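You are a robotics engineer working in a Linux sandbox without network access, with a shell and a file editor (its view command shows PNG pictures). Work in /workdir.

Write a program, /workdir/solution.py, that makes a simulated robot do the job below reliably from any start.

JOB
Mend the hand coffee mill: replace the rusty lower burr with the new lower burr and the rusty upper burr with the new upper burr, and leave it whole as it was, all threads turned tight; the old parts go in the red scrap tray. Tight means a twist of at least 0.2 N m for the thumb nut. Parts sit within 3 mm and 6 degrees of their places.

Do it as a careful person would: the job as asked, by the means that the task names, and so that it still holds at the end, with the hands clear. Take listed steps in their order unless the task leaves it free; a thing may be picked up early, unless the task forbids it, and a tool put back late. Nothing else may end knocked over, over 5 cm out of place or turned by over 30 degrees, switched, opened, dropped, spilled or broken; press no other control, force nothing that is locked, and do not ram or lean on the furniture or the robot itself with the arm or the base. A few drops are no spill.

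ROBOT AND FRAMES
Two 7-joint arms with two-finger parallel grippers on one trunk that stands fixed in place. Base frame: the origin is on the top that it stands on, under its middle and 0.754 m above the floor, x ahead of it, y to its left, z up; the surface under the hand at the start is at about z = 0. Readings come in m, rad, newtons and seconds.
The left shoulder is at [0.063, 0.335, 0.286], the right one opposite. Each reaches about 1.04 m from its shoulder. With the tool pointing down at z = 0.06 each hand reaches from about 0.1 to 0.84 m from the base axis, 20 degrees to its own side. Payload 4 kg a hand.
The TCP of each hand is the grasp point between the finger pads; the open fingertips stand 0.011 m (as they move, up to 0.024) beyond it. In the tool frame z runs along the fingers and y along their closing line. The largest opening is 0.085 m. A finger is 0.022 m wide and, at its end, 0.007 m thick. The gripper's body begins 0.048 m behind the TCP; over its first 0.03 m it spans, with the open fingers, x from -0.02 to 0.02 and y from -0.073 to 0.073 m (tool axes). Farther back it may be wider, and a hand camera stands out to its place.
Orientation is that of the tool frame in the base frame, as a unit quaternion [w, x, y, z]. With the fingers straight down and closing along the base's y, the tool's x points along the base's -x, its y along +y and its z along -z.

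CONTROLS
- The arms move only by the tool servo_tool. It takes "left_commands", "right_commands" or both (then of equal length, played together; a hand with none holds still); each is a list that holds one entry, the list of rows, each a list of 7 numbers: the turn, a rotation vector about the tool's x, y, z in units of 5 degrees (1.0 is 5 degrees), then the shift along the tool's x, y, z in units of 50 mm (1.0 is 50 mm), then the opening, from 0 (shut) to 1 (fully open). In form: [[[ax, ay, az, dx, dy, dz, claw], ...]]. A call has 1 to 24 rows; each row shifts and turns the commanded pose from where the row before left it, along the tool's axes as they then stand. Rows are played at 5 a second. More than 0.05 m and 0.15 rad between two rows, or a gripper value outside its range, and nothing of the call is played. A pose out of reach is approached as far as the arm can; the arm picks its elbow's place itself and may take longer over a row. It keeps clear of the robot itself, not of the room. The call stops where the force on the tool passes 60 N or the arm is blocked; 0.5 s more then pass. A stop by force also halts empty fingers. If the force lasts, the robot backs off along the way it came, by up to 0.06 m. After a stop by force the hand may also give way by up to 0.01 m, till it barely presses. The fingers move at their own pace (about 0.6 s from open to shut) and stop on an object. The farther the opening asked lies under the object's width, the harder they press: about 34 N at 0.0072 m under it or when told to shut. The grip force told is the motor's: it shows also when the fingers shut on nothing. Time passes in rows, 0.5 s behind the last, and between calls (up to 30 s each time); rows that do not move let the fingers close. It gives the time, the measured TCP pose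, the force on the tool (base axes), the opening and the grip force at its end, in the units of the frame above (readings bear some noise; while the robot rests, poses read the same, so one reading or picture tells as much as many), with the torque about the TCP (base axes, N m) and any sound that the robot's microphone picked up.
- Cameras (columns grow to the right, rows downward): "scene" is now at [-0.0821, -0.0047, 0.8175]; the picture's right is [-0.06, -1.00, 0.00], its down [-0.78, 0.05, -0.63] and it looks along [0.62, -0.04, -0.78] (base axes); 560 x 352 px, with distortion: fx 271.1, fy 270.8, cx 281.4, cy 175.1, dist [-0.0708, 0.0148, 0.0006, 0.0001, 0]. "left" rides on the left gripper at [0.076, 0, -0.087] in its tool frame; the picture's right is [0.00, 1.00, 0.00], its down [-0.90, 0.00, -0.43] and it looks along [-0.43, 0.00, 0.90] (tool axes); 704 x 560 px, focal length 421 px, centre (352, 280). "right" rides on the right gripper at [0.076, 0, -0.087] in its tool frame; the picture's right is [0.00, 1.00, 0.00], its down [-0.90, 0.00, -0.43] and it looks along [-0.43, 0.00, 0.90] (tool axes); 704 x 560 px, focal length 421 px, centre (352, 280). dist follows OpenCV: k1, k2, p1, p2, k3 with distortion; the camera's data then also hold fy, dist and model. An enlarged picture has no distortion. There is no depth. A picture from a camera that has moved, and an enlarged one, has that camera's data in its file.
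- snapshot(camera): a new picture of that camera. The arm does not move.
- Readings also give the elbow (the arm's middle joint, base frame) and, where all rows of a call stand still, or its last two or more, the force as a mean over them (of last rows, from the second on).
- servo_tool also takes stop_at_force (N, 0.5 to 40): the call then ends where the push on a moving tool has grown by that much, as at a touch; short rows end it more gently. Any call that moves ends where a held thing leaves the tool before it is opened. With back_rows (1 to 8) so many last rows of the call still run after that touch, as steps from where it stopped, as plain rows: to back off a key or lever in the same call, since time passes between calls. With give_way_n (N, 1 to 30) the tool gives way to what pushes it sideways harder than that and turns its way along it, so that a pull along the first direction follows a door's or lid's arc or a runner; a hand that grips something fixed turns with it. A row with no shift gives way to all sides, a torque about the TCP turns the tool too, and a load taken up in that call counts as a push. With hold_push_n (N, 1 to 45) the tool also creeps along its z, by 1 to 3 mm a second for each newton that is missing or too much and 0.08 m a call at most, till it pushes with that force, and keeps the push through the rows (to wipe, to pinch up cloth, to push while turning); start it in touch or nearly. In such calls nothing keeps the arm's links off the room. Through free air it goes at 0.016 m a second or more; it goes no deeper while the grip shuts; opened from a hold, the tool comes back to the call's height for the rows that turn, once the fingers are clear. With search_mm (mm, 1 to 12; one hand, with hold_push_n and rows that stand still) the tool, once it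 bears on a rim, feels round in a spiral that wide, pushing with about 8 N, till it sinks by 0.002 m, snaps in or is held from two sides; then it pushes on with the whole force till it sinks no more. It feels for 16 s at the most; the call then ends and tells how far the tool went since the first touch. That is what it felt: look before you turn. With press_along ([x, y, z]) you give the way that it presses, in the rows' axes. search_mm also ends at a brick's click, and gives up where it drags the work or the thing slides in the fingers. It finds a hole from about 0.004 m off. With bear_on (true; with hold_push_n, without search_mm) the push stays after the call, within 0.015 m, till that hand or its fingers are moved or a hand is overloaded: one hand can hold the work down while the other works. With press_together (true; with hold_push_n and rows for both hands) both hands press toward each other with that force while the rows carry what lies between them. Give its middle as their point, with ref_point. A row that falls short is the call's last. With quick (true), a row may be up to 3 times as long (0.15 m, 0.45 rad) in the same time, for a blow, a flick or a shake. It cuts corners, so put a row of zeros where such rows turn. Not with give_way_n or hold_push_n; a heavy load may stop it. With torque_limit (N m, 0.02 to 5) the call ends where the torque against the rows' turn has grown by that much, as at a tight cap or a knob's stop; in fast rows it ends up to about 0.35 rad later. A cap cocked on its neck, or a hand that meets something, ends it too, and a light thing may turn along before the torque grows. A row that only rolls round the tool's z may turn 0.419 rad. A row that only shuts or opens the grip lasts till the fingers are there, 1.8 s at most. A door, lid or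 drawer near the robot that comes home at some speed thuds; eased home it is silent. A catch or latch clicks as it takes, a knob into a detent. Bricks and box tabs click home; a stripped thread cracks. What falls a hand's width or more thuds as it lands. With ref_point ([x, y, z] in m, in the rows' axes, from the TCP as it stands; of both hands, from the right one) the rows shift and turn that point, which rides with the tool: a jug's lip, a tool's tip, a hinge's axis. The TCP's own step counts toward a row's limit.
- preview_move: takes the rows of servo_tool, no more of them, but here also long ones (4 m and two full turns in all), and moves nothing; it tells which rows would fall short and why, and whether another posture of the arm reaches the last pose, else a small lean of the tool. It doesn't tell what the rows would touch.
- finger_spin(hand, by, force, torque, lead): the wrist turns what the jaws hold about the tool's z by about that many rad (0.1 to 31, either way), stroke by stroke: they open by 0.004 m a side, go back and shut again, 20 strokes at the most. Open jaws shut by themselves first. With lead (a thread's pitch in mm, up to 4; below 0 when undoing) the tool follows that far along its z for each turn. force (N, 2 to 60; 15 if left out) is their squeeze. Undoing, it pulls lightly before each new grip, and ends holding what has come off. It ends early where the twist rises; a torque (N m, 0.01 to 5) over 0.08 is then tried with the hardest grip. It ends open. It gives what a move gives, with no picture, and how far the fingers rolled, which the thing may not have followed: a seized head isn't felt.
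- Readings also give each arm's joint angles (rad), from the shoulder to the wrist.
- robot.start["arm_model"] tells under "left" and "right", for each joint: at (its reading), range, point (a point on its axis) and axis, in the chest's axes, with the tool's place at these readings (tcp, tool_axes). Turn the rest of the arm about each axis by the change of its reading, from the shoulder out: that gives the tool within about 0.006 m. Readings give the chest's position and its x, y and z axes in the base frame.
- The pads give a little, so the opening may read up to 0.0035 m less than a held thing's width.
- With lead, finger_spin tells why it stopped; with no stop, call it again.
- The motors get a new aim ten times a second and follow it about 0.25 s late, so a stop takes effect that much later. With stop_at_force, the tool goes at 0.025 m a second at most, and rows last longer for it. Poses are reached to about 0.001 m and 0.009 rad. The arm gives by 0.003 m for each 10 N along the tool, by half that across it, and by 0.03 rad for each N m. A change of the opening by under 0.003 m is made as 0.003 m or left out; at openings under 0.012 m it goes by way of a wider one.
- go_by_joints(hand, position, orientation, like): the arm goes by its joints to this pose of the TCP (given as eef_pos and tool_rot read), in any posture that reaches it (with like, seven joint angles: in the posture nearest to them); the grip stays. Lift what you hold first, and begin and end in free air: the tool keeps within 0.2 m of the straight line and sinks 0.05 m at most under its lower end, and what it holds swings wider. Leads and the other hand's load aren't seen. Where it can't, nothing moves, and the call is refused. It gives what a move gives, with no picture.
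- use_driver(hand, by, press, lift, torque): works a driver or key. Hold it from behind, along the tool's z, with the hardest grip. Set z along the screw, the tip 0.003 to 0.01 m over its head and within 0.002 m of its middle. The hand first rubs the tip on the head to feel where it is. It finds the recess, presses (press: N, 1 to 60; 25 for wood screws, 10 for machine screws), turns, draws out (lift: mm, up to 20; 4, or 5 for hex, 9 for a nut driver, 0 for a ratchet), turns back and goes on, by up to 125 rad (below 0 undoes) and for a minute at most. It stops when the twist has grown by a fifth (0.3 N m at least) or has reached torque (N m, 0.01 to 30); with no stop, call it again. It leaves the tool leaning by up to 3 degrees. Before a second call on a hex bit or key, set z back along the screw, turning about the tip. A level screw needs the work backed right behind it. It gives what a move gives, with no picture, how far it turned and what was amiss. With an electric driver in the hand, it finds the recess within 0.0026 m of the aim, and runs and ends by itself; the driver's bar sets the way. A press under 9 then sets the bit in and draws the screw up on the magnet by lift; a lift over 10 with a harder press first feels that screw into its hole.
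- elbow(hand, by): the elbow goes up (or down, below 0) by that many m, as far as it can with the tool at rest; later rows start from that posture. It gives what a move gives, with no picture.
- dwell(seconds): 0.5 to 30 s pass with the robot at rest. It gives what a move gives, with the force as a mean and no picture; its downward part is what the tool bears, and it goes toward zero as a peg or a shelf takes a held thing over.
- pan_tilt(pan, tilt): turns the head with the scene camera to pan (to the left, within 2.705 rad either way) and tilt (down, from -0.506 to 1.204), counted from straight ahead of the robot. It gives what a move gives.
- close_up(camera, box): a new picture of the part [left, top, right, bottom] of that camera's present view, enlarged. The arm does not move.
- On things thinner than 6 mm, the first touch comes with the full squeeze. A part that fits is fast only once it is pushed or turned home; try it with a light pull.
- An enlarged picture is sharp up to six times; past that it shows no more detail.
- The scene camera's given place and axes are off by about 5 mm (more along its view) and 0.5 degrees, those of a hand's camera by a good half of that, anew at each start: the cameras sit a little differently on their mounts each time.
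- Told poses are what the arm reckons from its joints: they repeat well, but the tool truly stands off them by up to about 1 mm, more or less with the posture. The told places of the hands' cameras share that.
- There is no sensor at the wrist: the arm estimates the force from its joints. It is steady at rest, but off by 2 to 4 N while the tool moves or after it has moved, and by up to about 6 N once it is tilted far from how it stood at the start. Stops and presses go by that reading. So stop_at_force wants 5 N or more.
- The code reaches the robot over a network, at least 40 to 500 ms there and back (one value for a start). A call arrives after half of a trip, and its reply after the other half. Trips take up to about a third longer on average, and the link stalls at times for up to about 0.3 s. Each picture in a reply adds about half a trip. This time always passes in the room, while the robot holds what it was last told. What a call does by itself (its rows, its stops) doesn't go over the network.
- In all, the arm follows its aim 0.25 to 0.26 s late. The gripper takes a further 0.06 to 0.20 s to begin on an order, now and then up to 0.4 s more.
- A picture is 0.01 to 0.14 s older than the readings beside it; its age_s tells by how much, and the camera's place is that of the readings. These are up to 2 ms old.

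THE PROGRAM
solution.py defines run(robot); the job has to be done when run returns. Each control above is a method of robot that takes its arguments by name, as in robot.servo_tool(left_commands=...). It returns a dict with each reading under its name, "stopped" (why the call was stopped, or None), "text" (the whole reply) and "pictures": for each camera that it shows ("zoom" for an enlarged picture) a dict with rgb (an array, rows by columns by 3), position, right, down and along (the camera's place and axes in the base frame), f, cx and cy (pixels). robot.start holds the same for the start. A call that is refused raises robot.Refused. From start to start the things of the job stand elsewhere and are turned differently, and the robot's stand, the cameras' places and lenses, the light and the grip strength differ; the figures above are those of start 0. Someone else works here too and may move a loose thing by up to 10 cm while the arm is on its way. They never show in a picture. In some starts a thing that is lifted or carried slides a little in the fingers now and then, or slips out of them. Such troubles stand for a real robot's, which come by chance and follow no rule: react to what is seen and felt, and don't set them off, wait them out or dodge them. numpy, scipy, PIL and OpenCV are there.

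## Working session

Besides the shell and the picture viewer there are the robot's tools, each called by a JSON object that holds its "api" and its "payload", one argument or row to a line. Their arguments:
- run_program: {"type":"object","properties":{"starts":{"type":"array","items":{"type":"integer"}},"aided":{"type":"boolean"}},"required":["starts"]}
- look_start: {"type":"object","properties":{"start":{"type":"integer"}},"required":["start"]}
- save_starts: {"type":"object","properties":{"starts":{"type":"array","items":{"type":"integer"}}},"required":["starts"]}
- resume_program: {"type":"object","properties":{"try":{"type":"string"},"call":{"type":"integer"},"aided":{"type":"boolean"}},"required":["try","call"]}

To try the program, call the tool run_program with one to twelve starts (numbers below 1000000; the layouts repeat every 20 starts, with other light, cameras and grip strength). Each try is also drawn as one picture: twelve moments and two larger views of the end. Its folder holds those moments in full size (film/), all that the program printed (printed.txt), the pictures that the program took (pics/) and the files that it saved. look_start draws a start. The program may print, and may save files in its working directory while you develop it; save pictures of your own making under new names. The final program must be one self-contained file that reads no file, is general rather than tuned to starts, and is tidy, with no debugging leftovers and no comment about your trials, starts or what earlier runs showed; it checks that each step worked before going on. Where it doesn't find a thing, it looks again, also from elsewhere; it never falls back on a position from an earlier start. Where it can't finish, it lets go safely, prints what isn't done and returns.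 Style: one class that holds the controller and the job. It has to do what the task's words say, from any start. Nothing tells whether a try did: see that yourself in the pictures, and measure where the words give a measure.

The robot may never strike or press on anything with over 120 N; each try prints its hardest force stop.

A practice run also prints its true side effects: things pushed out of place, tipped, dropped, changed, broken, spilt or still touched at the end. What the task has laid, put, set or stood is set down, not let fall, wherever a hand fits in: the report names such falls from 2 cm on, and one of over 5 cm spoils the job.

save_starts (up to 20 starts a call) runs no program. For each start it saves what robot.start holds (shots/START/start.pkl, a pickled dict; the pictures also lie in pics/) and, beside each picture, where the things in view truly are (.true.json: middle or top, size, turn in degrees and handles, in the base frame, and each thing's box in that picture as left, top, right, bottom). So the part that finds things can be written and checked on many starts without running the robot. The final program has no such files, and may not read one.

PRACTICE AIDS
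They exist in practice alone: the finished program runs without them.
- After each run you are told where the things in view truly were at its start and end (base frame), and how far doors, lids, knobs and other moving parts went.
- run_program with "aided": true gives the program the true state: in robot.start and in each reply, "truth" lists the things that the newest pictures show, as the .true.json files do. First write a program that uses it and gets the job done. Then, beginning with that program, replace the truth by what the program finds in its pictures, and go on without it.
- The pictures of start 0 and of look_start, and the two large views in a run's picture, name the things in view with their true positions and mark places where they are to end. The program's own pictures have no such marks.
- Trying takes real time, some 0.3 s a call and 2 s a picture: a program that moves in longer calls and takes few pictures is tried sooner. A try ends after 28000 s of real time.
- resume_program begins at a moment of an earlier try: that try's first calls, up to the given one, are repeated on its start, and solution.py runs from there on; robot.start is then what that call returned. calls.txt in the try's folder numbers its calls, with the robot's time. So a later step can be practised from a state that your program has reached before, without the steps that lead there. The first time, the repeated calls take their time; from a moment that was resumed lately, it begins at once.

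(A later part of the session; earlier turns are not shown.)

```bash
cd /workdir && ls && ls dev && wc -l dev/core.py && sed -n 1,480p dev/core.py
```

```text
__pycache__
dev
pics
runs
shots
solution.py
start0
arm.py
axis.py
base.py
core.py
core_012.py
core_013.py
core_016.py
core_017.py
core_018.py
core_019.py
core_020.py
core_023.py
core_025.py
core_old.py
e.py
ed.py
ev.py
lg.sh
lies.py
mk.sh
mont.py
nutset.pkl
nutset.py
off.py
rect.py
t1.py
t2.py
t3.py
tail.py
1398 dev/core.py
"""Mend a hand coffee mill: take it apart, swap both burrs and build it up again.

All parts sit on one upright shaft. Burrs and housing are held with the hand
tilted, so that the shaft passes in front of the palm. Things are found by
fitting their edges to the pictures of the hand cameras.

Poses are 4 x 4 matrices in the base frame; lengths are in m, angles in degrees.
A thing's origin is the middle of its foot (for the crank: of its hub).
"""
from types import SimpleNamespace

import cv2
import numpy as np
from numpy.linalg import inv, norm
from scipy.ndimage import gaussian_filter1d
from scipy.spatial import ConvexHull, Delaunay, cKDTree
from scipy.spatial.transform import Rotation

MM = 0.001
UP = np.array([0.0, 0.0, 1.0])
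FULL_OPENING = 0.085


def shift(x=0.0, y=0.0, z=0.0):
    pose = np.eye(4)
    pose[:3, 3] = x, y, z
    return pose


def turn(x=0.0, y=0.0, z=0.0):
    pose = np.eye(4)
    pose[:3, :3] = Rotation.from_rotvec([x, y, z], degrees=True).as_matrix()
    return pose


def turn_of(pose):
    return Rotation.from_matrix(pose[:3, :3]).as_rotvec(degrees=True)


def yaw_of(pose):
    return np.degrees(np.arctan2(-pose[0, 1], pose[1, 1]))


def lean_of(pose):
    return np.degrees(np.arccos(np.clip(pose[2, 2], -1, 1)))


def wrap(angle):
    return (angle + 180) % 360 - 180


def apply(pose, points):
    return points @ pose[:3, :3].T + pose[:3, 3]


def nudge(pose, by, angles=(0, 0, 0)):
    """Shift a pose and turn it about its own origin, both in base axes."""
    return shift(*(pose[:3, 3] + by)) @ turn(*angles) @ shift(*-pose[:3, 3]) @ pose


def attitude(heading, tilt):
    """Tool with its camera toward the heading, the fingers tilted that way."""
    return turn(z=heading) @ turn(y=-tilt) @ turn(x=180)


def ring(radius, z, count=48, wall=0, x=0):
    """Points, tangents and facing of a round edge, given in mm.

    A top edge faces up; one at the foot of a wall faces out (1) or in (-1).
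    """
    angles = np.linspace(0, 2 * np.pi, count, endpoint=False)
    out = np.column_stack([np.cos(angles), np.sin(angles), np.zeros(count)])
    facing = wall * out if wall else np.tile(UP, (count, 1))
    return np.stack([(radius * out + [x, 0, z]) * MM, np.cross(UP, out), facing], 1)


def line(start, end, count=20, wall=0):
    """The same for a straight edge; the outside lies to its right."""
    along = np.subtract(end, start) / norm(np.subtract(end, start))
    facing = wall * np.cross(along, UP) if wall else UP
    return np.array([[p * MM, along, facing] for p in np.linspace(start, end, count)])


def oblong(x, y, z, count=20, wall=0):
    """The same for an oblong with these half sides, less its corners."""
    u, v = x - 9, y - 9
    return np.vstack([line((s * u, s * y, z), (-s * u, s * y, z), count, wall) for s in (-1, 1)]
                     + [line((s * x, -s * v, z), (s * x, s * v, z), count, wall) for s in (-1, 1)])


def lathe(*profile, x=0):
    """Corners of a round, convex piece with these radii at these heights, in mm."""
    return np.vstack([ring(radius, z, 32, x=x)[:, 0] for radius, z in profile])


def creases(hull):
    """Points along the edges of a convex piece, with the tangent and both faces' normals."""
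    for face, neighbours in enumerate(hull.neighbors):
        for other in neighbours[neighbours > face]:
            a, b = hull.points[np.intersect1d(hull.simplices[face], hull.simplices[other])]
            for point in np.linspace(a, b, 3 + int(norm(b - a) / 0.003))[1:-1]:
                yield point, (b - a) / norm(b - a), *hull.equations[[face, other], :3]


def fingertip(opening):
    """How far the fingers reach beyond the TCP."""
    return np.sqrt(0.0571 ** 2 - (opening / 2 - 0.0055) ** 2) - 0.0328


def shape(edges, face=None, bulk=(), sag=0, tilt=0, tcp=(0, 0, 0), **more):
    """An upright thing's edges, points of its own colour and points the hand must avoid."""
    sagging = turn(y=-sag)[:3, :3].T
    return SimpleNamespace(
        edges=np.vstack(edges) @ sagging, face=np.vstack(face or edges)[:, 0] @ sagging,
        bulk=np.vstack([*edges, *bulk])[:, 0] @ sagging, sag=sag,
        grip=shift(*np.multiply(tcp, MM)) @ attitude(0, tilt), lean=0, lying=np.eye(4), hulls=(),
        **{"yaws": (0,), "snug": 0, "midway": 90, **more})


def varied(kind, **changes):
    return SimpleNamespace(**{**vars(kind), **changes})


def fallen(part, lean=0, pinch=(0, 0, 0), width=0, depth=0, tilt=-40, side=0):
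    """The shape of a part that lies with its top leaning toward x, and how it is then gripped."""
    lying = turn(y=lean) @ turn(z=side)
    corners = apply(lying, np.vstack(part.pieces))
    low, high = corners.min(0), corners.max(0)
    lying = shift(*-(low + high)[:2] / 2, -low[2]) @ lying
    hulls = [ConvexHull(apply(lying, piece)) for piece in part.pieces]
    edges = [np.array(list(creases(hull))) for hull in hulls]
    face = 0.8 * edges[0][:, 0] + 0.2 * edges[0][:, 0].mean(0)
    return varied(
        part, lean=lean, lying=lying, hulls=hulls, edges=np.vstack(edges), foot=0.01,
        face=face[::len(face) // 24], bulk=np.vstack([hull.points for hull in hulls]),
        yaws=range(0, 360, 15) if lean % 180 or len(part.yaws) > 1 else (0,),
        grip=(shift(*apply(lying, np.multiply(pinch, MM))) @ attitude(0, tilt)
              @ shift(z=depth * MM - fingertip(width * MM))),
        width=width * MM, opening=min(width * MM + 0.014, FULL_OPENING))


# seat: height of a part's foot over the mill's foot; foot: radius it stands on;
# sag: how it tips when loose; tilt, tcp, width, opening: how it is gripped;
# aside: how far from the mill it waits; back: how far it is held back to see past it;
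# snug: how much its measured place tells about the shaft's;
# pieces: its convex solids, the first of its colour; rests: other ways it can lie.
LOWER_BURR = shape(
    [ring(27.9, 12.3, 72), ring(28, 0, wall=1), ring(5.5, 12, 32), ring(5.5, 0, 16, -1)],
    [ring(23, 12, 16), ring(13, 12, 8)], colour="steel", seat=0.104, foot=0.027, snug=0.4,
    tilt=50, tcp=(-6.5, 0, 23), width=0.055, opening=0.074, aside=0.17, back=0.14,
    pieces=[lathe((28, 0), (28, 12.3)), lathe((5.5, 0), (5.5, 12.3))],
    rests=[(90, (0, 0, 17.5), 55, 11), (180, (0, 0, -5), 55, 11)])
UPPER_BURR = shape(
    [ring(28, 12, 72), ring(28, 1, wall=1), ring(13, 22, 24), ring(5.5, 22, 32)],
    [ring(23, 12, 16), ring(10, 22, 8)], colour="steel", seat=0.117, foot=0.027, snug=0.4,
    tilt=50, tcp=(-6.5, 0, 23), width=0.055, opening=0.074, aside=0.17, back=0.14,
    pieces=[lathe((28, 0), (28, 12)), lathe((13, 12), (13, 22)), lathe((5.5, 0), (5.5, 22))],
    rests=[(90, (0, 0, 17.5), 55, 11), (180, (0, 0, 0), 55, 11)])
HOUSING = shape(
    [ring(27, 70), ring(20.7, 70), ring(39, 44), ring(39, 0, wall=1)],
    [ring(34, 48, 16), ring(24, 70, 8)], colour="iron", seat=0.092, foot=0.039,
    tilt=50, tcp=(-6.5, 0, 76.5), width=0.054, opening=0.076, aside=0.28, back=0.14,
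    pieces=[lathe((39, 0), (39, 44), (27, 53.5)), lathe((27, 50), (27, 70)),
            lathe((20.7, 50), (20.7, 70)), lathe((35, 0), (35, 9))],
    rests=[(90, (0, 0, 33), 78, 7), (180, (0, 0, 22), 78, 8)])
HOPPER = shape(
    [ring(44.9, 54, 72), ring(41.9, 54, 72), ring(44.9, 38, 24, 1)],
    [ring(42, 54, 16), ring(30, 54, 8)], colour="brass", seat=0.152, foot=0.02,
    tcp=(0, -42.8, 65), width=0.0045, opening=0.016, aside=0.15, back=0.04,
    pieces=[lathe((18, 10), (45, 36), (45, 54)), lathe((18, 0), (18, 11)),
            lathe((42, 50), (42, 54))],
    rests=[(54, (0, -42.8, 51), 4.5, 5, -25), (180, (0, 0, -1), 36, 5)])
CRANK_ARM = shape(
    [line((-15, side, 11.5), (-66, side, 11.5), 40) for side in (-7, 7)],
    bulk=[ring(13, 44, 12, x=-83)])
CRANK = shape(
    [ring(9, 14, 32), ring(4.35, 14, 32), ring(9, 0, 16, 1), CRANK_ARM.edges],
    [ring(6.5, 14, 8), line((-14, 0, 12), (-60, 0, 12), 10)], [ring(13, 44, 12, x=-83)],
    colour="iron", seat=0.212, foot=0.009, snug=0.8, sag=2, yaws=range(0, 360, 8),
    tcp=(-21, 0, 26.5), width=0.014, opening=0.036, aside=0.28, back=0,
    pieces=[np.array([(x, side * y, z) for x in (-6, -87.5) for side in (-1, 1)
                      for y, z in ((6, 4), (7, 5), (7, 11), (6, 12))]) * MM,
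            lathe((9, 0), (9, 14)), lathe((7, 18), (13, 24.5), (13, 41), (9.5, 44), x=-82.5)],
    rests=[*((80, (-83, 0, 32), 26, 6.5, -25, side) for side in (-90, 90)),
           (160, (-45, 0, 8), 14, 6, 0)], midway=135)
NUT = shape(
    [ring(14.2, 16, 64), ring(14.2, 5, 64, 1)], [ring(11, 17, 12), ring(5, 18, 6)],
    colour="brass", seat=0.226, foot=0.0075, snug=0.8,
    tcp=(0, 0, 27.5), width=0.028, opening=0.042, aside=0.11, back=0,
    pieces=[lathe((8, 3), (14.2, 5), (14.2, 15), (11, 18)), lathe((8, 0), (8, 4)),
            lathe((5.4, 0), (5.4, 4))],
    rests=[(90, (0, 0, 14), 28, 7), (180, (0, 0, 5), 28, 6.5)])
TRAY = shape(
    [oblong(75, 45, 25, wall=-1), oblong(75, 45, 1.5, wall=1), oblong(72, 42, 25, 10, 1)],
    [oblong(69, 39, 26, 6)], colour="red", foot=0.045, yaws=range(0, 180, 6))
CASE = shape([oblong(64, 64, 85, 30)])
BASE = shape(
    [ring(49.8, 92, 64), ring(34.2, 97.5, 48)], [ring(44, 92, 24)],
    [CASE.edges, oblong(75, 75, 10, 30), ring(5, 238, 8),
     *(line((-r, -s * r, z), (r, s * r, z)) for r, z in ((64, 85), (75, 10)) for s in (-1, 1))],
    colour="iron", seat=0.0, snug=0.2)
BOARD = shape([oblong(120, 340, 0, 60)])

SHAPES = {
    "base": BASE, "rusty lower burr": varied(LOWER_BURR, colour="rust", snug=0),
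    "rusty upper burr": varied(UPPER_BURR, colour="rust", snug=0),
    "housing": HOUSING, "hopper": HOPPER, "crank": CRANK, "thumb nut": NUT,
    "new lower burr": LOWER_BURR, "new upper burr": UPPER_BURR, "tray": TRAY}
MILL = list(SHAPES)[:7]

STEPS = [
    ("right", "thumb nut", "bench"), ("right", "crank", "bench"),
    ("left", "hopper", "bench"), ("left", "housing", "bench"),
    ("left", "rusty upper burr", "tray"), ("left", "rusty lower burr", "tray"),
    ("right", "new lower burr", "mill"), ("right", "new upper burr", "mill"),
    ("left", "housing", "mill"), ("left", "hopper", "mill"),
    ("right", "crank", "mill"), ("right", "thumb nut", "mill")]

SIDE = {"left": 1, "right": -1}
OTHER = {"left": "right", "right": "left"}
HEADING = {"left": -90, "right": 70}
SHOULDER = np.array([0.063, 0.335, 0.286])
UPPER_ARM, FOREARM, WRIST_TO_TCP = 0.42, 0.314, 0.306
BOARD_TOP = 0.012
BOARD_HALF = np.array([0.12, 0.34])
TRAY_FLOOR = 0.004
SHAFT_SHOULDER = 0.224
SHAFT_TOP = 0.25
ON_SHAFT = 0.02
THREAD_PITCH = 0.00125
THREAD_LENGTH = 0.005
CRANK_MIDDLE = np.array([-0.044, 0.0, 0.0])
CRANK_DRAG = 0.7
STROKE = (-110, 190)
TWISTS = (0.3, 0.4)
MAKESHIFT_TILTS = (-50, -25, 25, 50, 75)
MAKESHIFT_COST = 0.012
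MISHAP_COST = 0.007
AMPLE_ROOM = 0.015
PLACE_TOLERANCE = 0.003
ATTEMPTS = 14


class MillMender:
    def __init__(self, robot):
        self.robot = robot
        self.reading = robot.start
        self.held = None
        self.busy = "right"
        self.attempt = 0
        self.mishap = False
        self.mishap_tools = []
        self.upset = False
        self.aim = {hand: self.tool(hand) for hand in SIDE}
        self.opening = dict.fromkeys(SIDE, FULL_OPENING)
        self.first_view = {hand: self.view_of(hand, robot.start["pictures"][hand]) for hand in SIDE}
        self.camera_error = {hand: np.eye(4) for hand in SIDE}
        self.shape = dict(SHAPES)
        self.place = {name: "mill" if name in MILL else "bench" for name in SHAPES}
        self.pose = {name: shift(z=BOARD_TOP + SHAPES[name].seat) for name in MILL}
        self.home = {}
        self.board = None
        self.crank_yaw = None
        self.nut_gap = 0.0
        self.height_doubt = 0.005
        self.last_view = None

    # ---------------------------------------------------------------- moving

    def tool(self, hand):
        w, x, y, z = self.reading[hand + "_tool_rot"]
        pose = shift(*self.reading[hand + "_eef_pos"])
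        pose[:3, :3] = Rotation.from_quat([x, y, z, w]).as_matrix()
        return pose

    def width(self, hand):
        return self.reading[hand + "_gripper_width"]

    @staticmethod
    def from_shoulder(hand, point):
        return point - SHOULDER * (1, SIDE[hand], 1)

    def bearing(self, hand, tool):
        x, y, _ = self.from_shoulder(hand, tool[:3, 3])
        return np.degrees(np.arctan2(y, x))

    def heading(self, hand, tool):
        """The tool's heading, counted within the range of the wrist."""
        middle = self.bearing(hand, tool)
        return middle + wrap(yaw_of(tool) + 180 - middle)

    def path(self, hand, start, goal, step, turn_step=7.5):
        """Poses on the way to the goal, turning the way that the wrist can."""
        swivel = self.heading(hand, goal) - self.heading(hand, start)
        swing = turn_of(inv(turn(z=swivel) @ start) @ goal)
        way = goal[:3, 3] - start[:3, 3]
        count = 1 + int(max(norm(way) / step, np.hypot(swivel, norm(swing)) / turn_step))
        return [nudge(start, k * way, (0, 0, k * swivel)) @ turn(*k * swing)
                for k in np.arange(1, count + 1) / count]

    def play(self, hand, poses, **options):
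        """Lead the tool through the poses; tell whether it got to the last one."""
        claw = min(1.0, self.opening[hand] / FULL_OPENING)
        steps = [inv(a) @ b for a, b in zip([self.aim[hand], *poses], poses)]
        rows = np.round([[*turn_of(s) / 5, *s[:3, 3] / 0.05, claw] for s in steps], 6)
        for first in range(0, len(rows), 24):
            commands = {hand + "_commands": [rows[first:first + 24].tolist()]}
            self.reading = self.robot.servo_tool(**commands, **options)
            through = not self.reading["stopped"] and "out of reach" not in self.reading["text"]
            if not through:
                break
        miss = inv(poses[-1]) @ self.tool(hand)
        there = through and norm(miss[:3, 3]) < 0.003 and norm(turn_of(miss)) < 2
        self.aim[hand] = poses[-1] if there else self.tool(hand)
        self.follow_held(hand)
        return through

    def follow_held(self, hand):
        """Keep track of the part in the fingers and notice when it is gone."""
        self.busy = hand
        if not self.held or self.held.hand != hand:
            return
        name = self.held.name
        self.pose[name] = self.tool(hand) @ self.held.pose
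        if ("left the tool" in (self.reading["stopped"] or "")
                or self.width(hand) < 0.2 * self.shape[name].width):
            self.note_release()
            raise RuntimeError(f"the {name} slipped out of the fingers")

    def move(self, hand, goal, wary=False):
        """Move in a straight line through free air; if wary, slowly and only up to a touch."""
        step, options = 0.03 if self.held else 0.045, {}
        if wary:
            step, options = 0.01, {"stop_at_force": 12}
        if not self.play(hand, self.path(hand, self.aim[hand], goal, step), **options):
            raise RuntimeError(f"the {hand} hand did not get where it should")

    def swing(self, hand, goal):
        """Move by the joints in short stretches with the elbow up; where that fails, by rows."""
        side = SIDE[hand]
        upright = max(goal[2, 2], self.aim[hand][2, 2]) < -0.99
        way = self.path(hand, self.aim[hand], goal, 0.45, 360 if upright else 45)
        for pose in [*(self.within_reach(hand, [between]) for between in way[:-1]), goal]:
            bearing = np.radians(self.bearing(hand, pose))
            wrist = np.radians(self.heading(hand, pose)) - bearing
            try:
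                self.reading = self.robot.go_by_joints(
                    hand=hand, position=pose[:3, 3].tolist(),
                    orientation=np.roll(Rotation.from_matrix(pose[:3, :3]).as_quat(), 1).tolist(),
                    like=[-side * bearing, 0.4, 0, 1.5, 0, 1.2, -side * wrist])
                self.aim[hand] = self.tool(hand) if self.reading["stopped"] else pose
                self.follow_held(hand)
            except self.robot.Refused:
                self.play(hand, self.path(hand, self.aim[hand], pose, 0.03))
            if self.reading["stopped"]:
                raise RuntimeError(f"the {hand} hand did not get where it should")

    def within_reach(self, hand, poses):
        """The first of the poses that the arm reaches with ease, drawn nearer if none is."""
        drawn = [shift(*-back * self.from_shoulder(hand, pose[:3, 3])[:2]) @ pose
                 for back in (0, 0.15, 0.3) for pose in poses]
        return min(drawn, key=lambda pose: max(self.strain(hand, pose), 0.005))

    def raised(self, hand, tool):
        """The tool lifted clear of the bench, and set more upright where the arm needs that."""
        high = shift(z=max(0, self.safe_height() - tool[2, 3])) @ tool
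        upright = shift(*high[:3, 3]) @ attitude(self.heading(hand, tool), 0)
        return min([high, *self.path(hand, high, upright, 1)], key=lambda p: self.strain(hand, p))

    def travel(self, hand, goal):
        """Go up, across over everything on the bench, and down to the goal."""
        start = self.aim[hand]
        turning = norm(turn_of(inv(start) @ goal)) > 18
        if turning or norm((goal - start)[:2, 3]) > 0.03:
            if start[2, 3] < self.safe_height() - 0.003:
                self.move(hand, self.raised(hand, start))
            across = self.move if self.held and not turning else self.swing
            across(hand, self.raised(hand, goal))
        if not np.allclose(self.aim[hand], goal, atol=1e-4):
            wary = goal[2, 3] < SHAFT_TOP and (self.upset or self.cramped(hand, goal))
            self.move(hand, goal, wary)

    def safe_height(self):
        hanging = 0.035
        if self.held:
            hanging = max(hanging, (self.aim[self.held.hand] - self.pose[self.held.name])[2, 3])
        return SHAFT_TOP + 0.025 + hanging

    def feel(self, hand, by, ledges=(), force=7):
        """Move straight up or down until something resists; tell whether nothing did.

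        The hand slows down at the ledges, the distances where a touch is likely.
        """
        start, gone, poses = self.aim[hand], 0.0, []
        while not poses or gone < abs(by):
            slow = any(abs(gone - abs(ledge)) < 0.008 for ledge in ledges)
            gone = min(abs(by), gone + (0.0015 if slow else 0.005))
            poses.append(shift(z=np.sign(by) * gone) @ start)
        free = self.play(hand, poses, stop_at_force=force)
        if "on the row's line" in self.reading["text"]:
            self.aim[hand] = shift(z=(self.tool(hand) - start)[2, 3]) @ start
        return free

    def roll(self, hand, angle, pitch=0.0, **options):
        """Turn the tool about its own axis, following a thread of that pitch."""
        angles = np.linspace(0, angle, 2 + int(abs(angle) / 23))[1:]
        poses = [self.aim[hand] @ turn(z=a) @ shift(z=pitch * a / 360) for a in angles]
        return self.play(hand, poses, **options)

    def fingers(self, hand, opening):
        self.opening[hand] = opening
        self.play(hand, [self.aim[hand]])

    def stand_by(self, hand):
        """Take a hand out of the other one's way."""
        goal = shift(0.45, 0.37 * SIDE[hand], 0.36) @ attitude(-60 * SIDE[hand], 25)
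        if norm((goal - self.aim[hand])[:3, 3]) > 0.02:
            self.travel(hand, goal)

    @staticmethod
    def hand_boxes(opening):
        """Low and high corners of boxes round fingers, palm, camera and wrist."""
        half, tip = opening / 2, fingertip(opening)
        finger = np.array([
            [(-0.011, half, tip - 0.038), (0.011, half + 0.007, tip)],
            [(-0.008, half, tip - 0.042), (0.008, half + 0.014, tip - 0.006)],
            [(-0.018, half - 0.001, tip - 0.075), (0.018, half + 0.034, tip - 0.041)]])
        boxes = np.sort([
            *finger, *finger * [1, -1, 1],
            [(-0.02, -0.07, -0.09), (0.02, 0.07, -0.048)],
            [(-0.056, -0.04, -0.15), (0.04, 0.04, -0.083)],
            [(0.06, -0.025, -0.125), (0.098, 0.025, -0.095)],
            [(-0.05, -0.05, -0.36), (0.05, 0.05, -0.15)]], axis=1)
        return boxes[:, 0], boxes[:, 1]

    # ---------------------------------------------------------------- seeing

    def view_of(self, hand, picture):
        told = shift(*picture["position"])
        axes = np.column_stack([picture[key] for key in ("right", "down", "along")])
        told[:3, :3] = Rotation.from_matrix(axes).as_matrix()
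        image = np.log(cv2.GaussianBlur(np.float32(picture["rgb"]), (0, 0), 0.7) + 10)
        return SimpleNamespace(
            hand=hand, image=image, told=told, tool=self.tool(hand), opening=self.width(hand),
            focus=picture["f"], centre=np.array([picture["cx"], picture["cy"]]) - 0.5,
            load=self.bulk(self.held.name) if self.held else None)

    def camera(self, view):
        return view.told @ self.camera_error[view.hand]

    def project(self, view, points):
        local = apply(inv(self.camera(view)), points)
        return view.centre + view.focus * local[..., :2] / np.maximum(local[..., 2:], 0.01)

    @staticmethod
    def sample(image, pixels):
        x, y = np.float32(pixels[..., 0]), np.float32(pixels[..., 1])
        return cv2.remap(image, x, y, cv2.INTER_LINEAR, borderMode=cv2.BORDER_REPLICATE)

    def snapshot(self, hand):
        return self.view_of(hand, self.robot.snapshot(camera=hand)["pictures"][hand])

    def camera_mount(self, hand):
        return inv(self.first_view[hand].tool) @ self.first_view[hand].told

    def viewpoint(self, hand, target, heading, tilt, distance):
        """The tool pose from which the camera looks at the target."""
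        tool = attitude(heading, tilt)
        return shift(*target - apply(tool @ self.camera_mount(hand), distance * UP)) @ tool

    def look_at(self, hand, target, heading, tilt, distance):
        """Aim the camera at the target, headed more straight ahead where the arm needs that."""
        poses = [self.viewpoint(hand, target, k * heading, tilt, distance) for k in (1, 0.5, 0)]
        self.travel(hand, self.within_reach(hand, poses))

    def close_up(self, hand, points, margin=0.014):
        """An enlarged picture that takes in the points."""
        now = SimpleNamespace(**vars(self.first_view[hand]))
        now.told = self.tool(hand) @ self.camera_mount(hand)
        size = np.array(now.image.shape[1::-1])
```

```bash
cd /workdir && sed -n 480,960p dev/core.py
```

```text
        size = np.array(now.image.shape[1::-1])
        pixels = np.clip(self.project(now, points), 0, size)
        low, high = pixels.min(0), pixels.max(0)
        border = margin * now.focus / norm(points.mean(0) - now.told[:3, 3])
        half = size / 2 * np.clip(((high - low + 2 * border) / size).max(), 0.2, 0.9)
        middle = np.clip((low + high) / 2, half, size - half)
        box = [int(round(v)) for v in (*middle - half, *middle + half)]
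        picture = self.robot.close_up(camera=hand, box=box)["pictures"]["zoom"]
        self.last_view = self.view_of(hand, picture)
        return self.last_view

    def in_sight(self, view, points):
        """Which points lie in the picture and are not hidden by the fingers or their load."""
        pixels = self.project(view, points)
        inside = ((pixels > 4) & (pixels < np.array(view.image.shape[1::-1]) - 5)).all(1)
        if view.load is not None:
            inside &= Delaunay(self.project(view, view.load)).find_simplex(pixels) < 0
        eye = (inv(view.tool) @ self.camera(view))[:3, 3]
        rays = apply(inv(view.tool), points)[:, None] - eye + 1e-9
        low, high = (corners[:6] - eye for corners in self.hand_boxes(view.opening))
        a, b = (low - 0.001) / rays, (high + 0.001) / rays
        enter, leave = np.minimum(a, b).max(2), np.maximum(a, b).min(2)
        return inside & ~((enter < leave) & (enter < 1) & (leave > 0)).any(1)

    @staticmethod
    def showing(kind, eye):
        """The edge points of a shape that it shows to an eye at that place in its frame."""
        rays = kind.edges[:, 0] - eye
        front = np.einsum("nij,nj->ni", kind.edges[:, 2:], rays) < 0
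        sharp = (kind.edges[:, 2] * kind.edges[:, -1]).sum(1) < 0.65
        seen = front.any(1) & (sharp | ~front.all(1)) if kind.hulls else front[:, 0]
        for hull in kind.hulls:
            closing = rays[seen] @ hull.equations[:, :3].T
            meeting = -(hull.equations @ [*eye, 1] + 0.3 * MM) / (closing + 1e-12)
            enter = np.where(closing < 0, meeting, 0).max(1)
            seen[seen.copy()] = enter > np.where(closing > 0, meeting, 1).min(1, initial=1)
        return kind.edges[seen]

    def edges_near(self, view, kind, pose, band):
        """Look across each visible edge point for the four strongest picture edges.

        Gives how each point moves across its edge with the pose, and the
        distances (in m at the thing) and strengths of those picture edges.
        """
        edges = self.showing(kind, (inv(pose) @ self.camera(view))[:3, 3])
        points, tangents = apply(pose, edges[:, 0]), edges[:, 1] @ pose[:3, :3].T
        seen = self.in_sight(view, points)
        if seen.sum() < 12:
            return np.zeros((0, 6)), np.zeros((0, 4)), np.zeros((0, 4)), np.zeros(0)
        points, tangents = points[seen], tangents[seen]
        pixel = apply(inv(self.camera(view)), points)[:, 2].mean() / view.focus
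        pixels = self.project(view, points)
        along = self.project(view, points + 1e-4 * tangents) - pixels
        along /= norm(along, axis=1, keepdims=True)
        across = along[:, ::-1] * [1, -1]
        motions = [*np.eye(3), *(np.cross(np.radians(a), points - pose[:3, 3]) for a in np.eye(3))]
        slopes = np.column_stack([
            ((self.project(view, points + 1e-4 * m) - pixels) * across).sum(1) for m in motions])
        span = int(band / pixel) + 5
        scan = pixels[:, None] + np.arange(-span, span + 1)[:, None] * across[:, None]
        profile = np.mean([self.sample(view.image, scan + k * along[:, None])
                           for k in (-3, -1.5, 0, 1.5, 3)], axis=0)
        change = norm(gaussian_filter1d(profile, 0.8, axis=1, order=1), axis=2)
        before, here, after = change[:, :-2], change[:, 1:-1], change[:, 2:]
        peaks = np.where((here > before) & (here >= after), here, 0)
        fine = np.clip((after - before) / (2 * (2 * here - before - after) + 1e-9), -0.5, 0.5)
        best = np.argsort(-peaks, axis=1)[:, :4]
        offsets = best + 1 - span + np.take_along_axis(fine, best, 1)
        height = np.take_along_axis(peaks, best, 1)
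        strength = height ** 2 / (height ** 2 + max(0.015, 3 * np.percentile(change, 30)) ** 2)
        slack = np.full(len(points), max(0.9 * pixel, 0.3 * MM))
        return slopes * 1e4 * pixel, offsets * pixel, strength, slack

    def fit(self, views, kind, guess, slide=0.005, rise=0.0003, lean=0.2, spin=0.0):
        """Fit a shape to pictures, within the given doubt about its pose.

        Gives the pose and the share of its edges that the pictures bear out.
        """
        doubt = np.array([slide, slide, rise, lean, lean, spin])
        random = np.random.default_rng(0)
        total, pose = np.zeros(6), guess
        for band in (1.6 * slide, 0.5 * slide, 0.15 * slide):
            found = [self.edges_near(view, kind, pose, max(band, MM)) for view in views]
            slopes, offsets, strength, slack = (np.concatenate(part) for part in zip(*found))
            if len(slopes) < 20:
                return guess, 0.0
            slack = np.maximum(slack, 0.06 * band)[:, None]
            slopes, offsets = slopes * doubt / slack, offsets / slack
            odds = strength.ravel().astype(float) ** 2 + 1e-9
            draws = random.choice(odds.size, (400, 5), p=odds / odds.sum())
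            steps = self.solve(slopes[draws // 4], offsets.ravel()[draws], 1.0, total)
            steps[0] = 0
            for keep in (20, 10, 5, 3, 1, 1):
                misses = offsets - (steps @ slopes.T)[:, :, None]
                match = strength * np.exp(-misses ** 2 / 2)
                merit = match.max(2).mean(1) - 0.006 * ((total + steps) ** 2).sum(1)
                match = match[np.argsort(-merit)[:keep]]
                targets = offsets[np.arange(len(offsets)), match.argmax(2)]
                steps = self.solve(slopes[None], targets, 0.3 * match.max(2)[:, :, None], total)
            total = total + steps[0]
            pose = nudge(guess, (total * doubt)[:3], (total * doubt)[3:])
        return pose, float(match.max(2).mean())

    @staticmethod
    def solve(slopes, targets, weights, so_far):
        """Many weighted least-squares steps at once, each drawn toward the first guess."""
        weighted = np.swapaxes(slopes * weights, 1, 2)
        return np.linalg.solve(weighted @ slopes + np.eye(6),
                               weighted @ targets[:, :, None] - so_far[:, None])[:, :, 0]

    @staticmethod
    def colour_mask(view, colour):
        red, green, blue = np.moveaxis(view.image, 2, 0)
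        grey = np.abs(red - blue) < 0.3
        light = green - np.percentile(green, 65)
        return np.float32({
            "steel": grey & (light > -0.5), "iron": grey & (light < -0.25),
            "brass": (green - blue > 0.55) & (red - green < 0.5),
            "rust": (red - green > 0.27) & (np.abs(green - blue - 0.4) < 0.17) & (light < -0.2),
            "red": (red - green > 0.55) & (green - blue < 0.2)}[colour])

    def spots(self, view, kind, level):
        """Poses at that level where the picture has a patch of the shape's colour and size."""
        mask = self.colour_mask(view, kind.colour)
        rows, columns = np.nonzero(mask[::3, ::3])
        camera = self.camera(view)
        pixels = (3 * np.column_stack([columns, rows]) - view.centre) / view.focus
        rays = np.column_stack([pixels, np.ones(len(rows))]) @ camera[:3, :3].T
        rays = rays[rays[:, 2] < -0.4][:30000]
        if not len(rays):
            return []
        depth = (level + kind.face[0, 2] - camera[2, 3]) / rays[:, 2:]
        anchors = camera[:3, 3] + depth * rays
        around = self.surroundings(kind)
        found = []
        for yaw in kind.yaws:
            face, rim = apply(turn(z=yaw), kind.face), apply(turn(z=yaw), around)
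            places = anchors - face[0]
            inner, outer = (self.sample(mask, self.project(view, places[:, None] + p)).mean(1)
                            for p in (face, rim))
            merit = inner - 0.7 * outer
            for _ in range(4):
                best = places[merit.argmax()]
                if merit.max() > 0.42:
                    tied = (merit > merit.max() - 0.03) & (norm(places - best, axis=1) < 0.015)
                    found.append((merit.max(), shift(*places[tied].mean(0)) @ turn(z=yaw)))
                merit[norm(places - best, axis=1) < 0.03] = 0
        return [pose for _, pose in sorted(found, key=lambda item: -item[0])]

    @staticmethod
    def surroundings(kind):
        """Points a little outside the outline of a shape."""
        outward = ring(1, 0, 16, wall=1)[:, 2]
        return kind.bulk[(kind.bulk @ outward.T).argmax(0)] + 0.008 * outward

    def teeth(self, view, pose):
        """How strongly the face of a burr that lies in that pose shows 24 teeth."""
        points = np.array([ring(r, 0, 240)[:, 0] for r in np.arange(18, 26.5, 0.25)])
        light = self.sample(view.image[:, :, 1], self.project(view, apply(pose, points))).mean(0)
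        fine, coarse = (gaussian_filter1d(light, blur, mode="wrap") for blur in (0.8, 4))
        return float(np.median(np.ptp((fine - coarse).reshape(24, 10), axis=1)))

    def coloured(self, view, kind, pose):
        """The share of a shape's visible face that has its colour."""
        face = apply(pose, kind.face)
        pixels = self.project(view, face[self.in_sight(view, face)])
        mask = self.colour_mask(view, kind.colour)
        return self.sample(mask, pixels[None]).mean() if len(pixels) else 0.0

    # ------------------------------------------------------ where things are

    def bulk(self, name):
        return apply(self.pose[name], self.shape[name].bulk)

    def things_at(self, place):
        return [name for name in self.pose if self.place[name] == place]

    def landmark(self):
        """The part by which the mill is best measured as it now stands."""
        return next(name for name in ("hopper", "housing", "base") if self.place[name] == "mill")

    def seat(self, name):
        """Where a part belongs: where it was first seen on the mill, else round the shaft."""
        height = BOARD_TOP + SHAPES[name].seat + (self.nut_gap if name == "thumb nut" else 0)
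        return shift(*self.home.get(name, self.pose["base"][:2, 3]), height)

    def off_axis(self, pose):
        return norm((pose - self.pose["base"])[:2, 3])

    def beyond_board(self, points, inset=0.0):
        """Level vectors from the board's edge, moved inward by the inset, out to the points."""
        local = apply(inv(self.board), points)[..., :2]
        half = BOARD_HALF - inset
        return (local - np.clip(local, -half, half)) @ self.board[:2, :2].T

    def fence(self):
        """The x at which the free space before the board ends."""
        return apply(self.board, BOARD.bulk)[:, 0].min() - 0.08

    def over_tray(self, name, pose):
        if name == "tray" or "tray" not in self.pose:
            return False
        return (np.abs((inv(self.pose["tray"]) @ pose)[:2, 3]) < (0.056, 0.026)).all()

    @staticmethod
    def seated_poses(name, guess):
        """How a part can sit on the mill: upright, and the hopper also cocked in the housing."""
        cocked = shift(z=0.0345) @ turn(y=26) @ shift(z=-0.027)
        yaws = range(0, 360, 20) if name == "hopper" else ()
        return [guess, *(guess @ turn(z=yaw) @ cocked @ turn(z=-yaw) for yaw in yaws)]

    def resting_poses(self, name, guess):
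        """How a thing can lie about there: on the board, beside it or leaning on its edge."""
        spot, upright = shift(*guess[:2, 3]), turn(z=yaw_of(guess))
        if self.over_tray(name, guess):
            return [shift(z=self.pose["tray"][2, 3] + TRAY_FLOOR) @ spot @ upright]
        doubt, foot, poses = 0.01, self.shape[name].foot, []
        out = self.beyond_board(guess[:3, 3], doubt)
        gap = norm(out) - doubt
        if gap < doubt:
            poses.append(shift(z=BOARD_TOP))
        if gap > foot - doubt:
            poses.append(shift())
        if -doubt < gap < foot + doubt:
            lean = np.arctan(BOARD_TOP / (0.95 * foot + np.clip(gap, 0, foot)))
            axis = np.cross(UP, [*out / norm(out), 0])
            poses.append(shift(z=foot * np.sin(lean)) @ turn(*np.degrees(lean) * axis))
        return [spot @ pose @ upright for pose in poses]

    def note_axis(self, axis, trust=1.0):
        """Move the mill, with all that sits on it, toward a measured place of its shaft."""
        by = trust * (axis - self.pose["base"][:2, 3])
        for part in self.things_at("mill"):
            self.pose[part] = shift(*by) @ self.pose[part]

    def note(self, name, pose, place):
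        """Record a measured pose. What sits on the mill or in the tray moves with it."""
        self.place[name] = place
        if place == "mill":
            self.shape[name] = SHAPES[name]
        if place == "mill" and lean_of(pose) < 10:
            moved = self.off_axis(pose) > 0.006
            by = (pose - self.pose["base"])[:2, 3] * moved
            self.home = {part: place + by for part, place in self.home.items()}
            self.note_axis(pose[:2, 3], 1.0 if moved else SHAPES[name].snug)
            if name != "base":
                self.pose[name] = shift(*pose[:2, 3], self.seat(name)[2, 3]) @ turn(z=yaw_of(pose))
            return
        for part in self.things_at(name):
            self.pose[part] = shift(*(pose - self.pose[name])[:3, 3]) @ self.pose[part]
        self.pose[name] = pose
        if self.over_tray(name, pose):
            self.place[name] = "tray"

    def note_grip(self, hand, name, pose):
        """The part is now held, in that pose in the tool's frame."""
        self.held = SimpleNamespace(hand=hand, name=name, pose=pose)
        self.place[name] = "hand"
        self.mishap_tools = []
        self.follow_held(hand)

    def note_release(self):
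        """The held part now lies under where it left the fingers."""
        name, self.held = self.held.name, None
        pose = self.pose[name]
        if self.off_axis(pose) < ON_SHAFT:
            self.note(name, self.seat(name) @ turn(z=yaw_of(pose)), "mill")
            if SHAPES[name].snug:
                self.home.pop(name, None)
        else:
            self.note(name, self.resting_poses(name, pose)[0], "bench")

    # --------------------------------------------------------------- finding

    def looks_like(self, view, name, kind, pose, share=0.35):
        """Whether a shape fitted on the bench has the colour, and a burr the teeth, it should."""
        if name.startswith("new") and kind.lean % 180 == 0:
            toothed = ("lower" in name) == (kind.lean == 0)
            top = kind.bulk[:, 2].max() if kind.lean else 0.012
            if (self.teeth(view, pose @ shift(z=top)) > 0.007) != toothed:
                return False
        return self.coloured(view, kind, pose) > share

    def recognise(self, hand, name, guess, place):
        """Take a close look at the guessed pose and note the thing if it is about there."""
        kind = SHAPES[name]
        view = self.close_up(hand, apply(guess, kind.edges[:, 0]))
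        poses = (self.seated_poses if place == "mill" else self.resting_poses)(name, guess)
        spin = 4.0 if len(kind.yaws) > 1 else 0.0
        fits = [self.fit([view], kind, p, 0.007, self.height_doubt, 0.2 + lean_of(p) / 8, spin)
                for p in poses]
        if place == "mill":
            fits[1:] = [fit for fit in fits[1:] if fit[1] > 0.75]
        pose, support = max(fits, key=lambda fit: fit[1])
        share = 0.1 if support > 0.6 else 0.3
        if support < 0.45 or (
                place == "bench" and not self.looks_like(view, name, kind, pose, share)):
            return False
        self.note(name, pose, "mill" if place == "mill" else "bench")
        return True

    def pick_out(self, view, name, within=np.inf):
        """Find a thing in a picture of the bench, among the patches that are nothing else."""
        kind = SHAPES[name]
        place = "mill" if name == self.landmark() else "bench"
        level = BOARD_TOP + (kind.seat if place == "mill" else 0)
        for guess in self.spots(view, kind, level)[:4]:
            near = norm((guess - self.pose.get(name, guess))[:2, 3]) < within
            if self.board is not None:
                near &= norm(self.beyond_board(guess[:3, 3])) < 0.1
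            if near and self.recognise(view.hand, name, guess, place):
                return True
        return False

    def review(self, view):
        """Catch up with loose things in the picture that are no longer where they were."""
        for name in self.things_at("bench"):
            kind, pose = SHAPES[name], self.pose[name]
            visible = self.in_sight(view, apply(pose, kind.face)).mean() > 0.6
            if visible and self.coloured(view, kind, pose) < 0.5:
                self.pick_out(view, name, within=0.14)

    def overviews(self, hand, *first):
        """Pictures of the bench from above, over one place after another."""
        side = SIDE[hand]
        for x, y, heading in (*first, (0.45, 0.12 * side, 0), (0.5, 0.42 * side, -90 * side),
                              (0.5, 0.1 * side, -90 * side), (0.62, 0.2 * side, 0)):
            self.look_at(hand, np.array([x, y, 0]), heading, 25, 0.52)
            yield self.snapshot(hand)

    def search(self, hand, *names):
        """Look over the bench till one of the things shows."""
        for view in self.overviews(hand):
            if any(self.pick_out(view, name) for name in names):
                return view
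        raise RuntimeError(f"the {names[0]} is nowhere to be seen")

    def vacant(self, point):
        """Whether a loose part can be had there: on or near the board, and not in the mill."""
        return (np.abs(apply(inv(self.pose["base"]), point)[:2]).max() > 0.081
                and norm(self.beyond_board(point)) < 0.15 and point[0] > self.fence())

    def how_it_lies(self, views, name, rests):
        """Note the way of lying that the pictures bear out best, if they bear out any.

        Of two that look alike, it is the one nearer to how the part was last known to lie.
        """
        axis, found = (self.pose[name] @ self.shape[name].lying)[:3, 2], []
        for rest in rests:
            spin = 8.0 if len(rest.yaws) > 1 else 0.0
            for pose in self.spots(views[0], rest, BOARD_TOP / 2)[:max(3, len(rest.yaws))]:
                for slide, rise in ((0.012, 0.006), (0.003, 0.002)):
                    pose, support = self.fit(views, rest, pose, slide, rise, 4.0, spin)
                if (support > 0.47 and -0.003 < pose[2, 3] < 0.03 and self.vacant(pose[:3, 3])
                        and self.in_sight(views[0], apply(pose, rest.bulk)).mean() > 0.7
                        and self.looks_like(views[0], name, rest, pose)):
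                    shown = len(self.showing(rest, (inv(pose) @ self.camera(views[1]))[:3, 3]))
                    merit = support - 0.42 + 0.03 * axis @ (pose @ rest.lying)[:3, 2]
                    found.append((merit * shown, rest, pose))
        if found:
            _, rest, pose = max(found, key=lambda item: item[0])
            self.shape[name] = rest if rest.lean else SHAPES[name]
            self.note(name, pose if rest.lean else pose @ rest.lying, "bench")
        return bool(found)

    def examine(self, hand, name):
        """Seek a fallen part on the bench; tell whether two views show which way up it lies."""
        part, last = SHAPES[name], self.bulk(name).mean(0)
        rests = [fallen(part, *rest) for rest in ((), *part.rests)]
        room = ring(1.5 * np.abs(rests[0].bulk).max() / MM, 20)[:, 0]
        known = [self.pose[other][:3, 3] for other in self.pose if other not in (name, "tray")]
        self.stand_by(OTHER[hand])
        for view in self.overviews(hand, (*last[:2], HEADING[hand])):
            spots = [p[:3, 3] for rest in rests for p in self.spots(view, rest, BOARD_TOP / 2)]
            enough = len(known) + 3
            for spot in sorted(filter(self.vacant, spots), key=lambda spot: norm(spot - last)):
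                if norm(known - spot, axis=1).min() < 0.025 or len(known) == enough:
                    continue
                known.append(spot)
                views = []
                for tilt in (25, 55):
                    self.look_at(hand, spot, HEADING[hand], tilt, 0.48)
                    views.append(self.close_up(hand, spot + room))
                if self.how_it_lies(views, name, rests):
                    return True
        return False

    def track_down(self, hand, name):
        """Find a part after a mishap. If it is on neither side of the bench, it is on the mill."""
        seat = self.seat(name) @ turn(z=yaw_of(self.pose[name]))
        if self.off_axis(self.pose[name]) < 0.08:
            self.stand_by(OTHER[hand])
            self.travel(hand, self.raised(hand, self.usual_grip(hand, SHAPES[name], seat)))
            if self.recognise(hand, name, seat, "mill"):
                return
        if not self.examine(hand, name) and not self.examine(OTHER[hand], name):
            self.note(name, seat, "mill")

    def find(self, hand, name, lookout):
        """Measure a thing from the lookout, which moves with it; search if it is not there."""
        for _ in range(4):
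            if name in self.pose:
                before = self.pose[name].copy()
                self.travel(hand, lookout())
                if self.recognise(hand, name, before, self.place[name]):
                    if norm((self.pose[name] - before)[:3, 3]) < 0.008:
                        return
                    continue
                if self.pick_out(self.snapshot(hand), name):
                    continue
            self.search(hand, name, *([self.landmark()] if self.place[name] == "mill" else []))
        raise RuntimeError(f"the {name} could not be measured")

    def calibrate(self, hand, attitudes):
        """Learn how the camera sits on the hand by measuring the hopper from several sides."""
        slopes, places = [], []
        for heading, tilt in attitudes:
            self.find(hand, "hopper", lambda: self.viewpoint(
                hand, self.bulk("hopper").mean(0), heading, tilt, 0.2 + 0.0007 * tilt))
            view = self.last_view
            pose, _ = self.fit([view], HOPPER, self.pose["hopper"], rise=0.01)
            rim = apply(pose, HOPPER.face).mean(0)
            axes, ray = view.told[:3, :3], apply(inv(view.told), rim)
            slopes.append(np.column_stack([
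                -axes, axes @ np.cross(np.eye(3), np.radians(ray)), np.eye(3)[:, :2]]))
            places.append(rim - (BOARD_TOP + HOPPER.seat + HOPPER.face[0, 2]) * UP)
        doubt = np.array([0.003] * 3 + [0.3] * 3 + [10.0] * 2)
        system = np.vstack([*slopes, np.diag(0.0005 / doubt)])
        error = np.linalg.lstsq(system, np.concatenate([*places, np.zeros(8)]), rcond=None)[0]
        self.camera_error[hand] = shift(*error[:3]) @ turn(*error[3:6])
        self.note_axis(error[6:])
        self.pose["hopper"] = self.seat("hopper")

    def best_turned(self, views, kind, pose, yaws, slide):
        """The best fit of a shape whose yaw is not known."""
        fits = [self.fit(views, kind, pose @ turn(z=yaw), slide, spin=5.0) for yaw in yaws]
        pose, support = max(fits, key=lambda fit: fit[1])
        if support < 0.3:
            raise RuntimeError("the mill and its board could not be made out")
        return pose

    def top_view(self, hand):
        """A picture of the mill from straight above."""
        seat = self.seat("crank")
        self.travel(hand, self.viewpoint(hand, seat[:3, 3], HEADING[hand], 25, 0.26))
        return self.close_up(hand, apply(seat, ring(60, 12)[:, 0]))

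    def measure_crank(self, hand):
        """The yaw of the crank under the thumb nut."""
        seat, view = self.seat("crank"), self.top_view(hand)
        yaw = yaw_of(self.best_turned([view], CRANK_ARM, seat, range(0, 360, 3), 0.0007))
        self.pose["crank"] = seat @ turn(z=yaw)
        return yaw

    def survey(self):
        """Find the mill, calibrate both cameras on it, and find all else on the bench."""
        views = []
        for hand, attitudes in (
                ("right", ((-70, 0), (160, 0), (45, 0), (70, 50))),
                ("left", ((0, 50), (30, 0), (-90, 0), (-90, 50)))):
            self.stand_by(OTHER[hand])
            views.append(self.search(hand, "hopper"))
            self.calibrate(hand, attitudes)
        self.height_doubt = 0.0008
        self.board = self.best_turned(views, BOARD, self.seat("base"), range(-20, 21, 5), 0.03)
        case = self.best_turned(views, CASE, self.seat("base"), range(-45, 45, 5), 0.003)
        self.pose["base"] = self.seat("base") @ turn(z=yaw_of(case))
        self.search("left", "tray")
        self.stand_by("left")
        self.crank_yaw = self.measure_crank("right")
        for name in ("new lower burr", "new upper burr"):
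            self.search("right", name)
        return True

    # -------------------------------------------------------------- planning

    def obstacles(self, name):
        """Points of all other things, of the space under the mill's overhangs, which a hand
        cannot enter from above, and of a fence round the unseen space before the trunk."""
        fence = [(self.fence(), y, 0.28) for y in np.arange(-0.26, 0.27, 0.04)]
        tall = np.vstack([fence, *(self.bulk(part) for part in self.things_at("mill"))])
```

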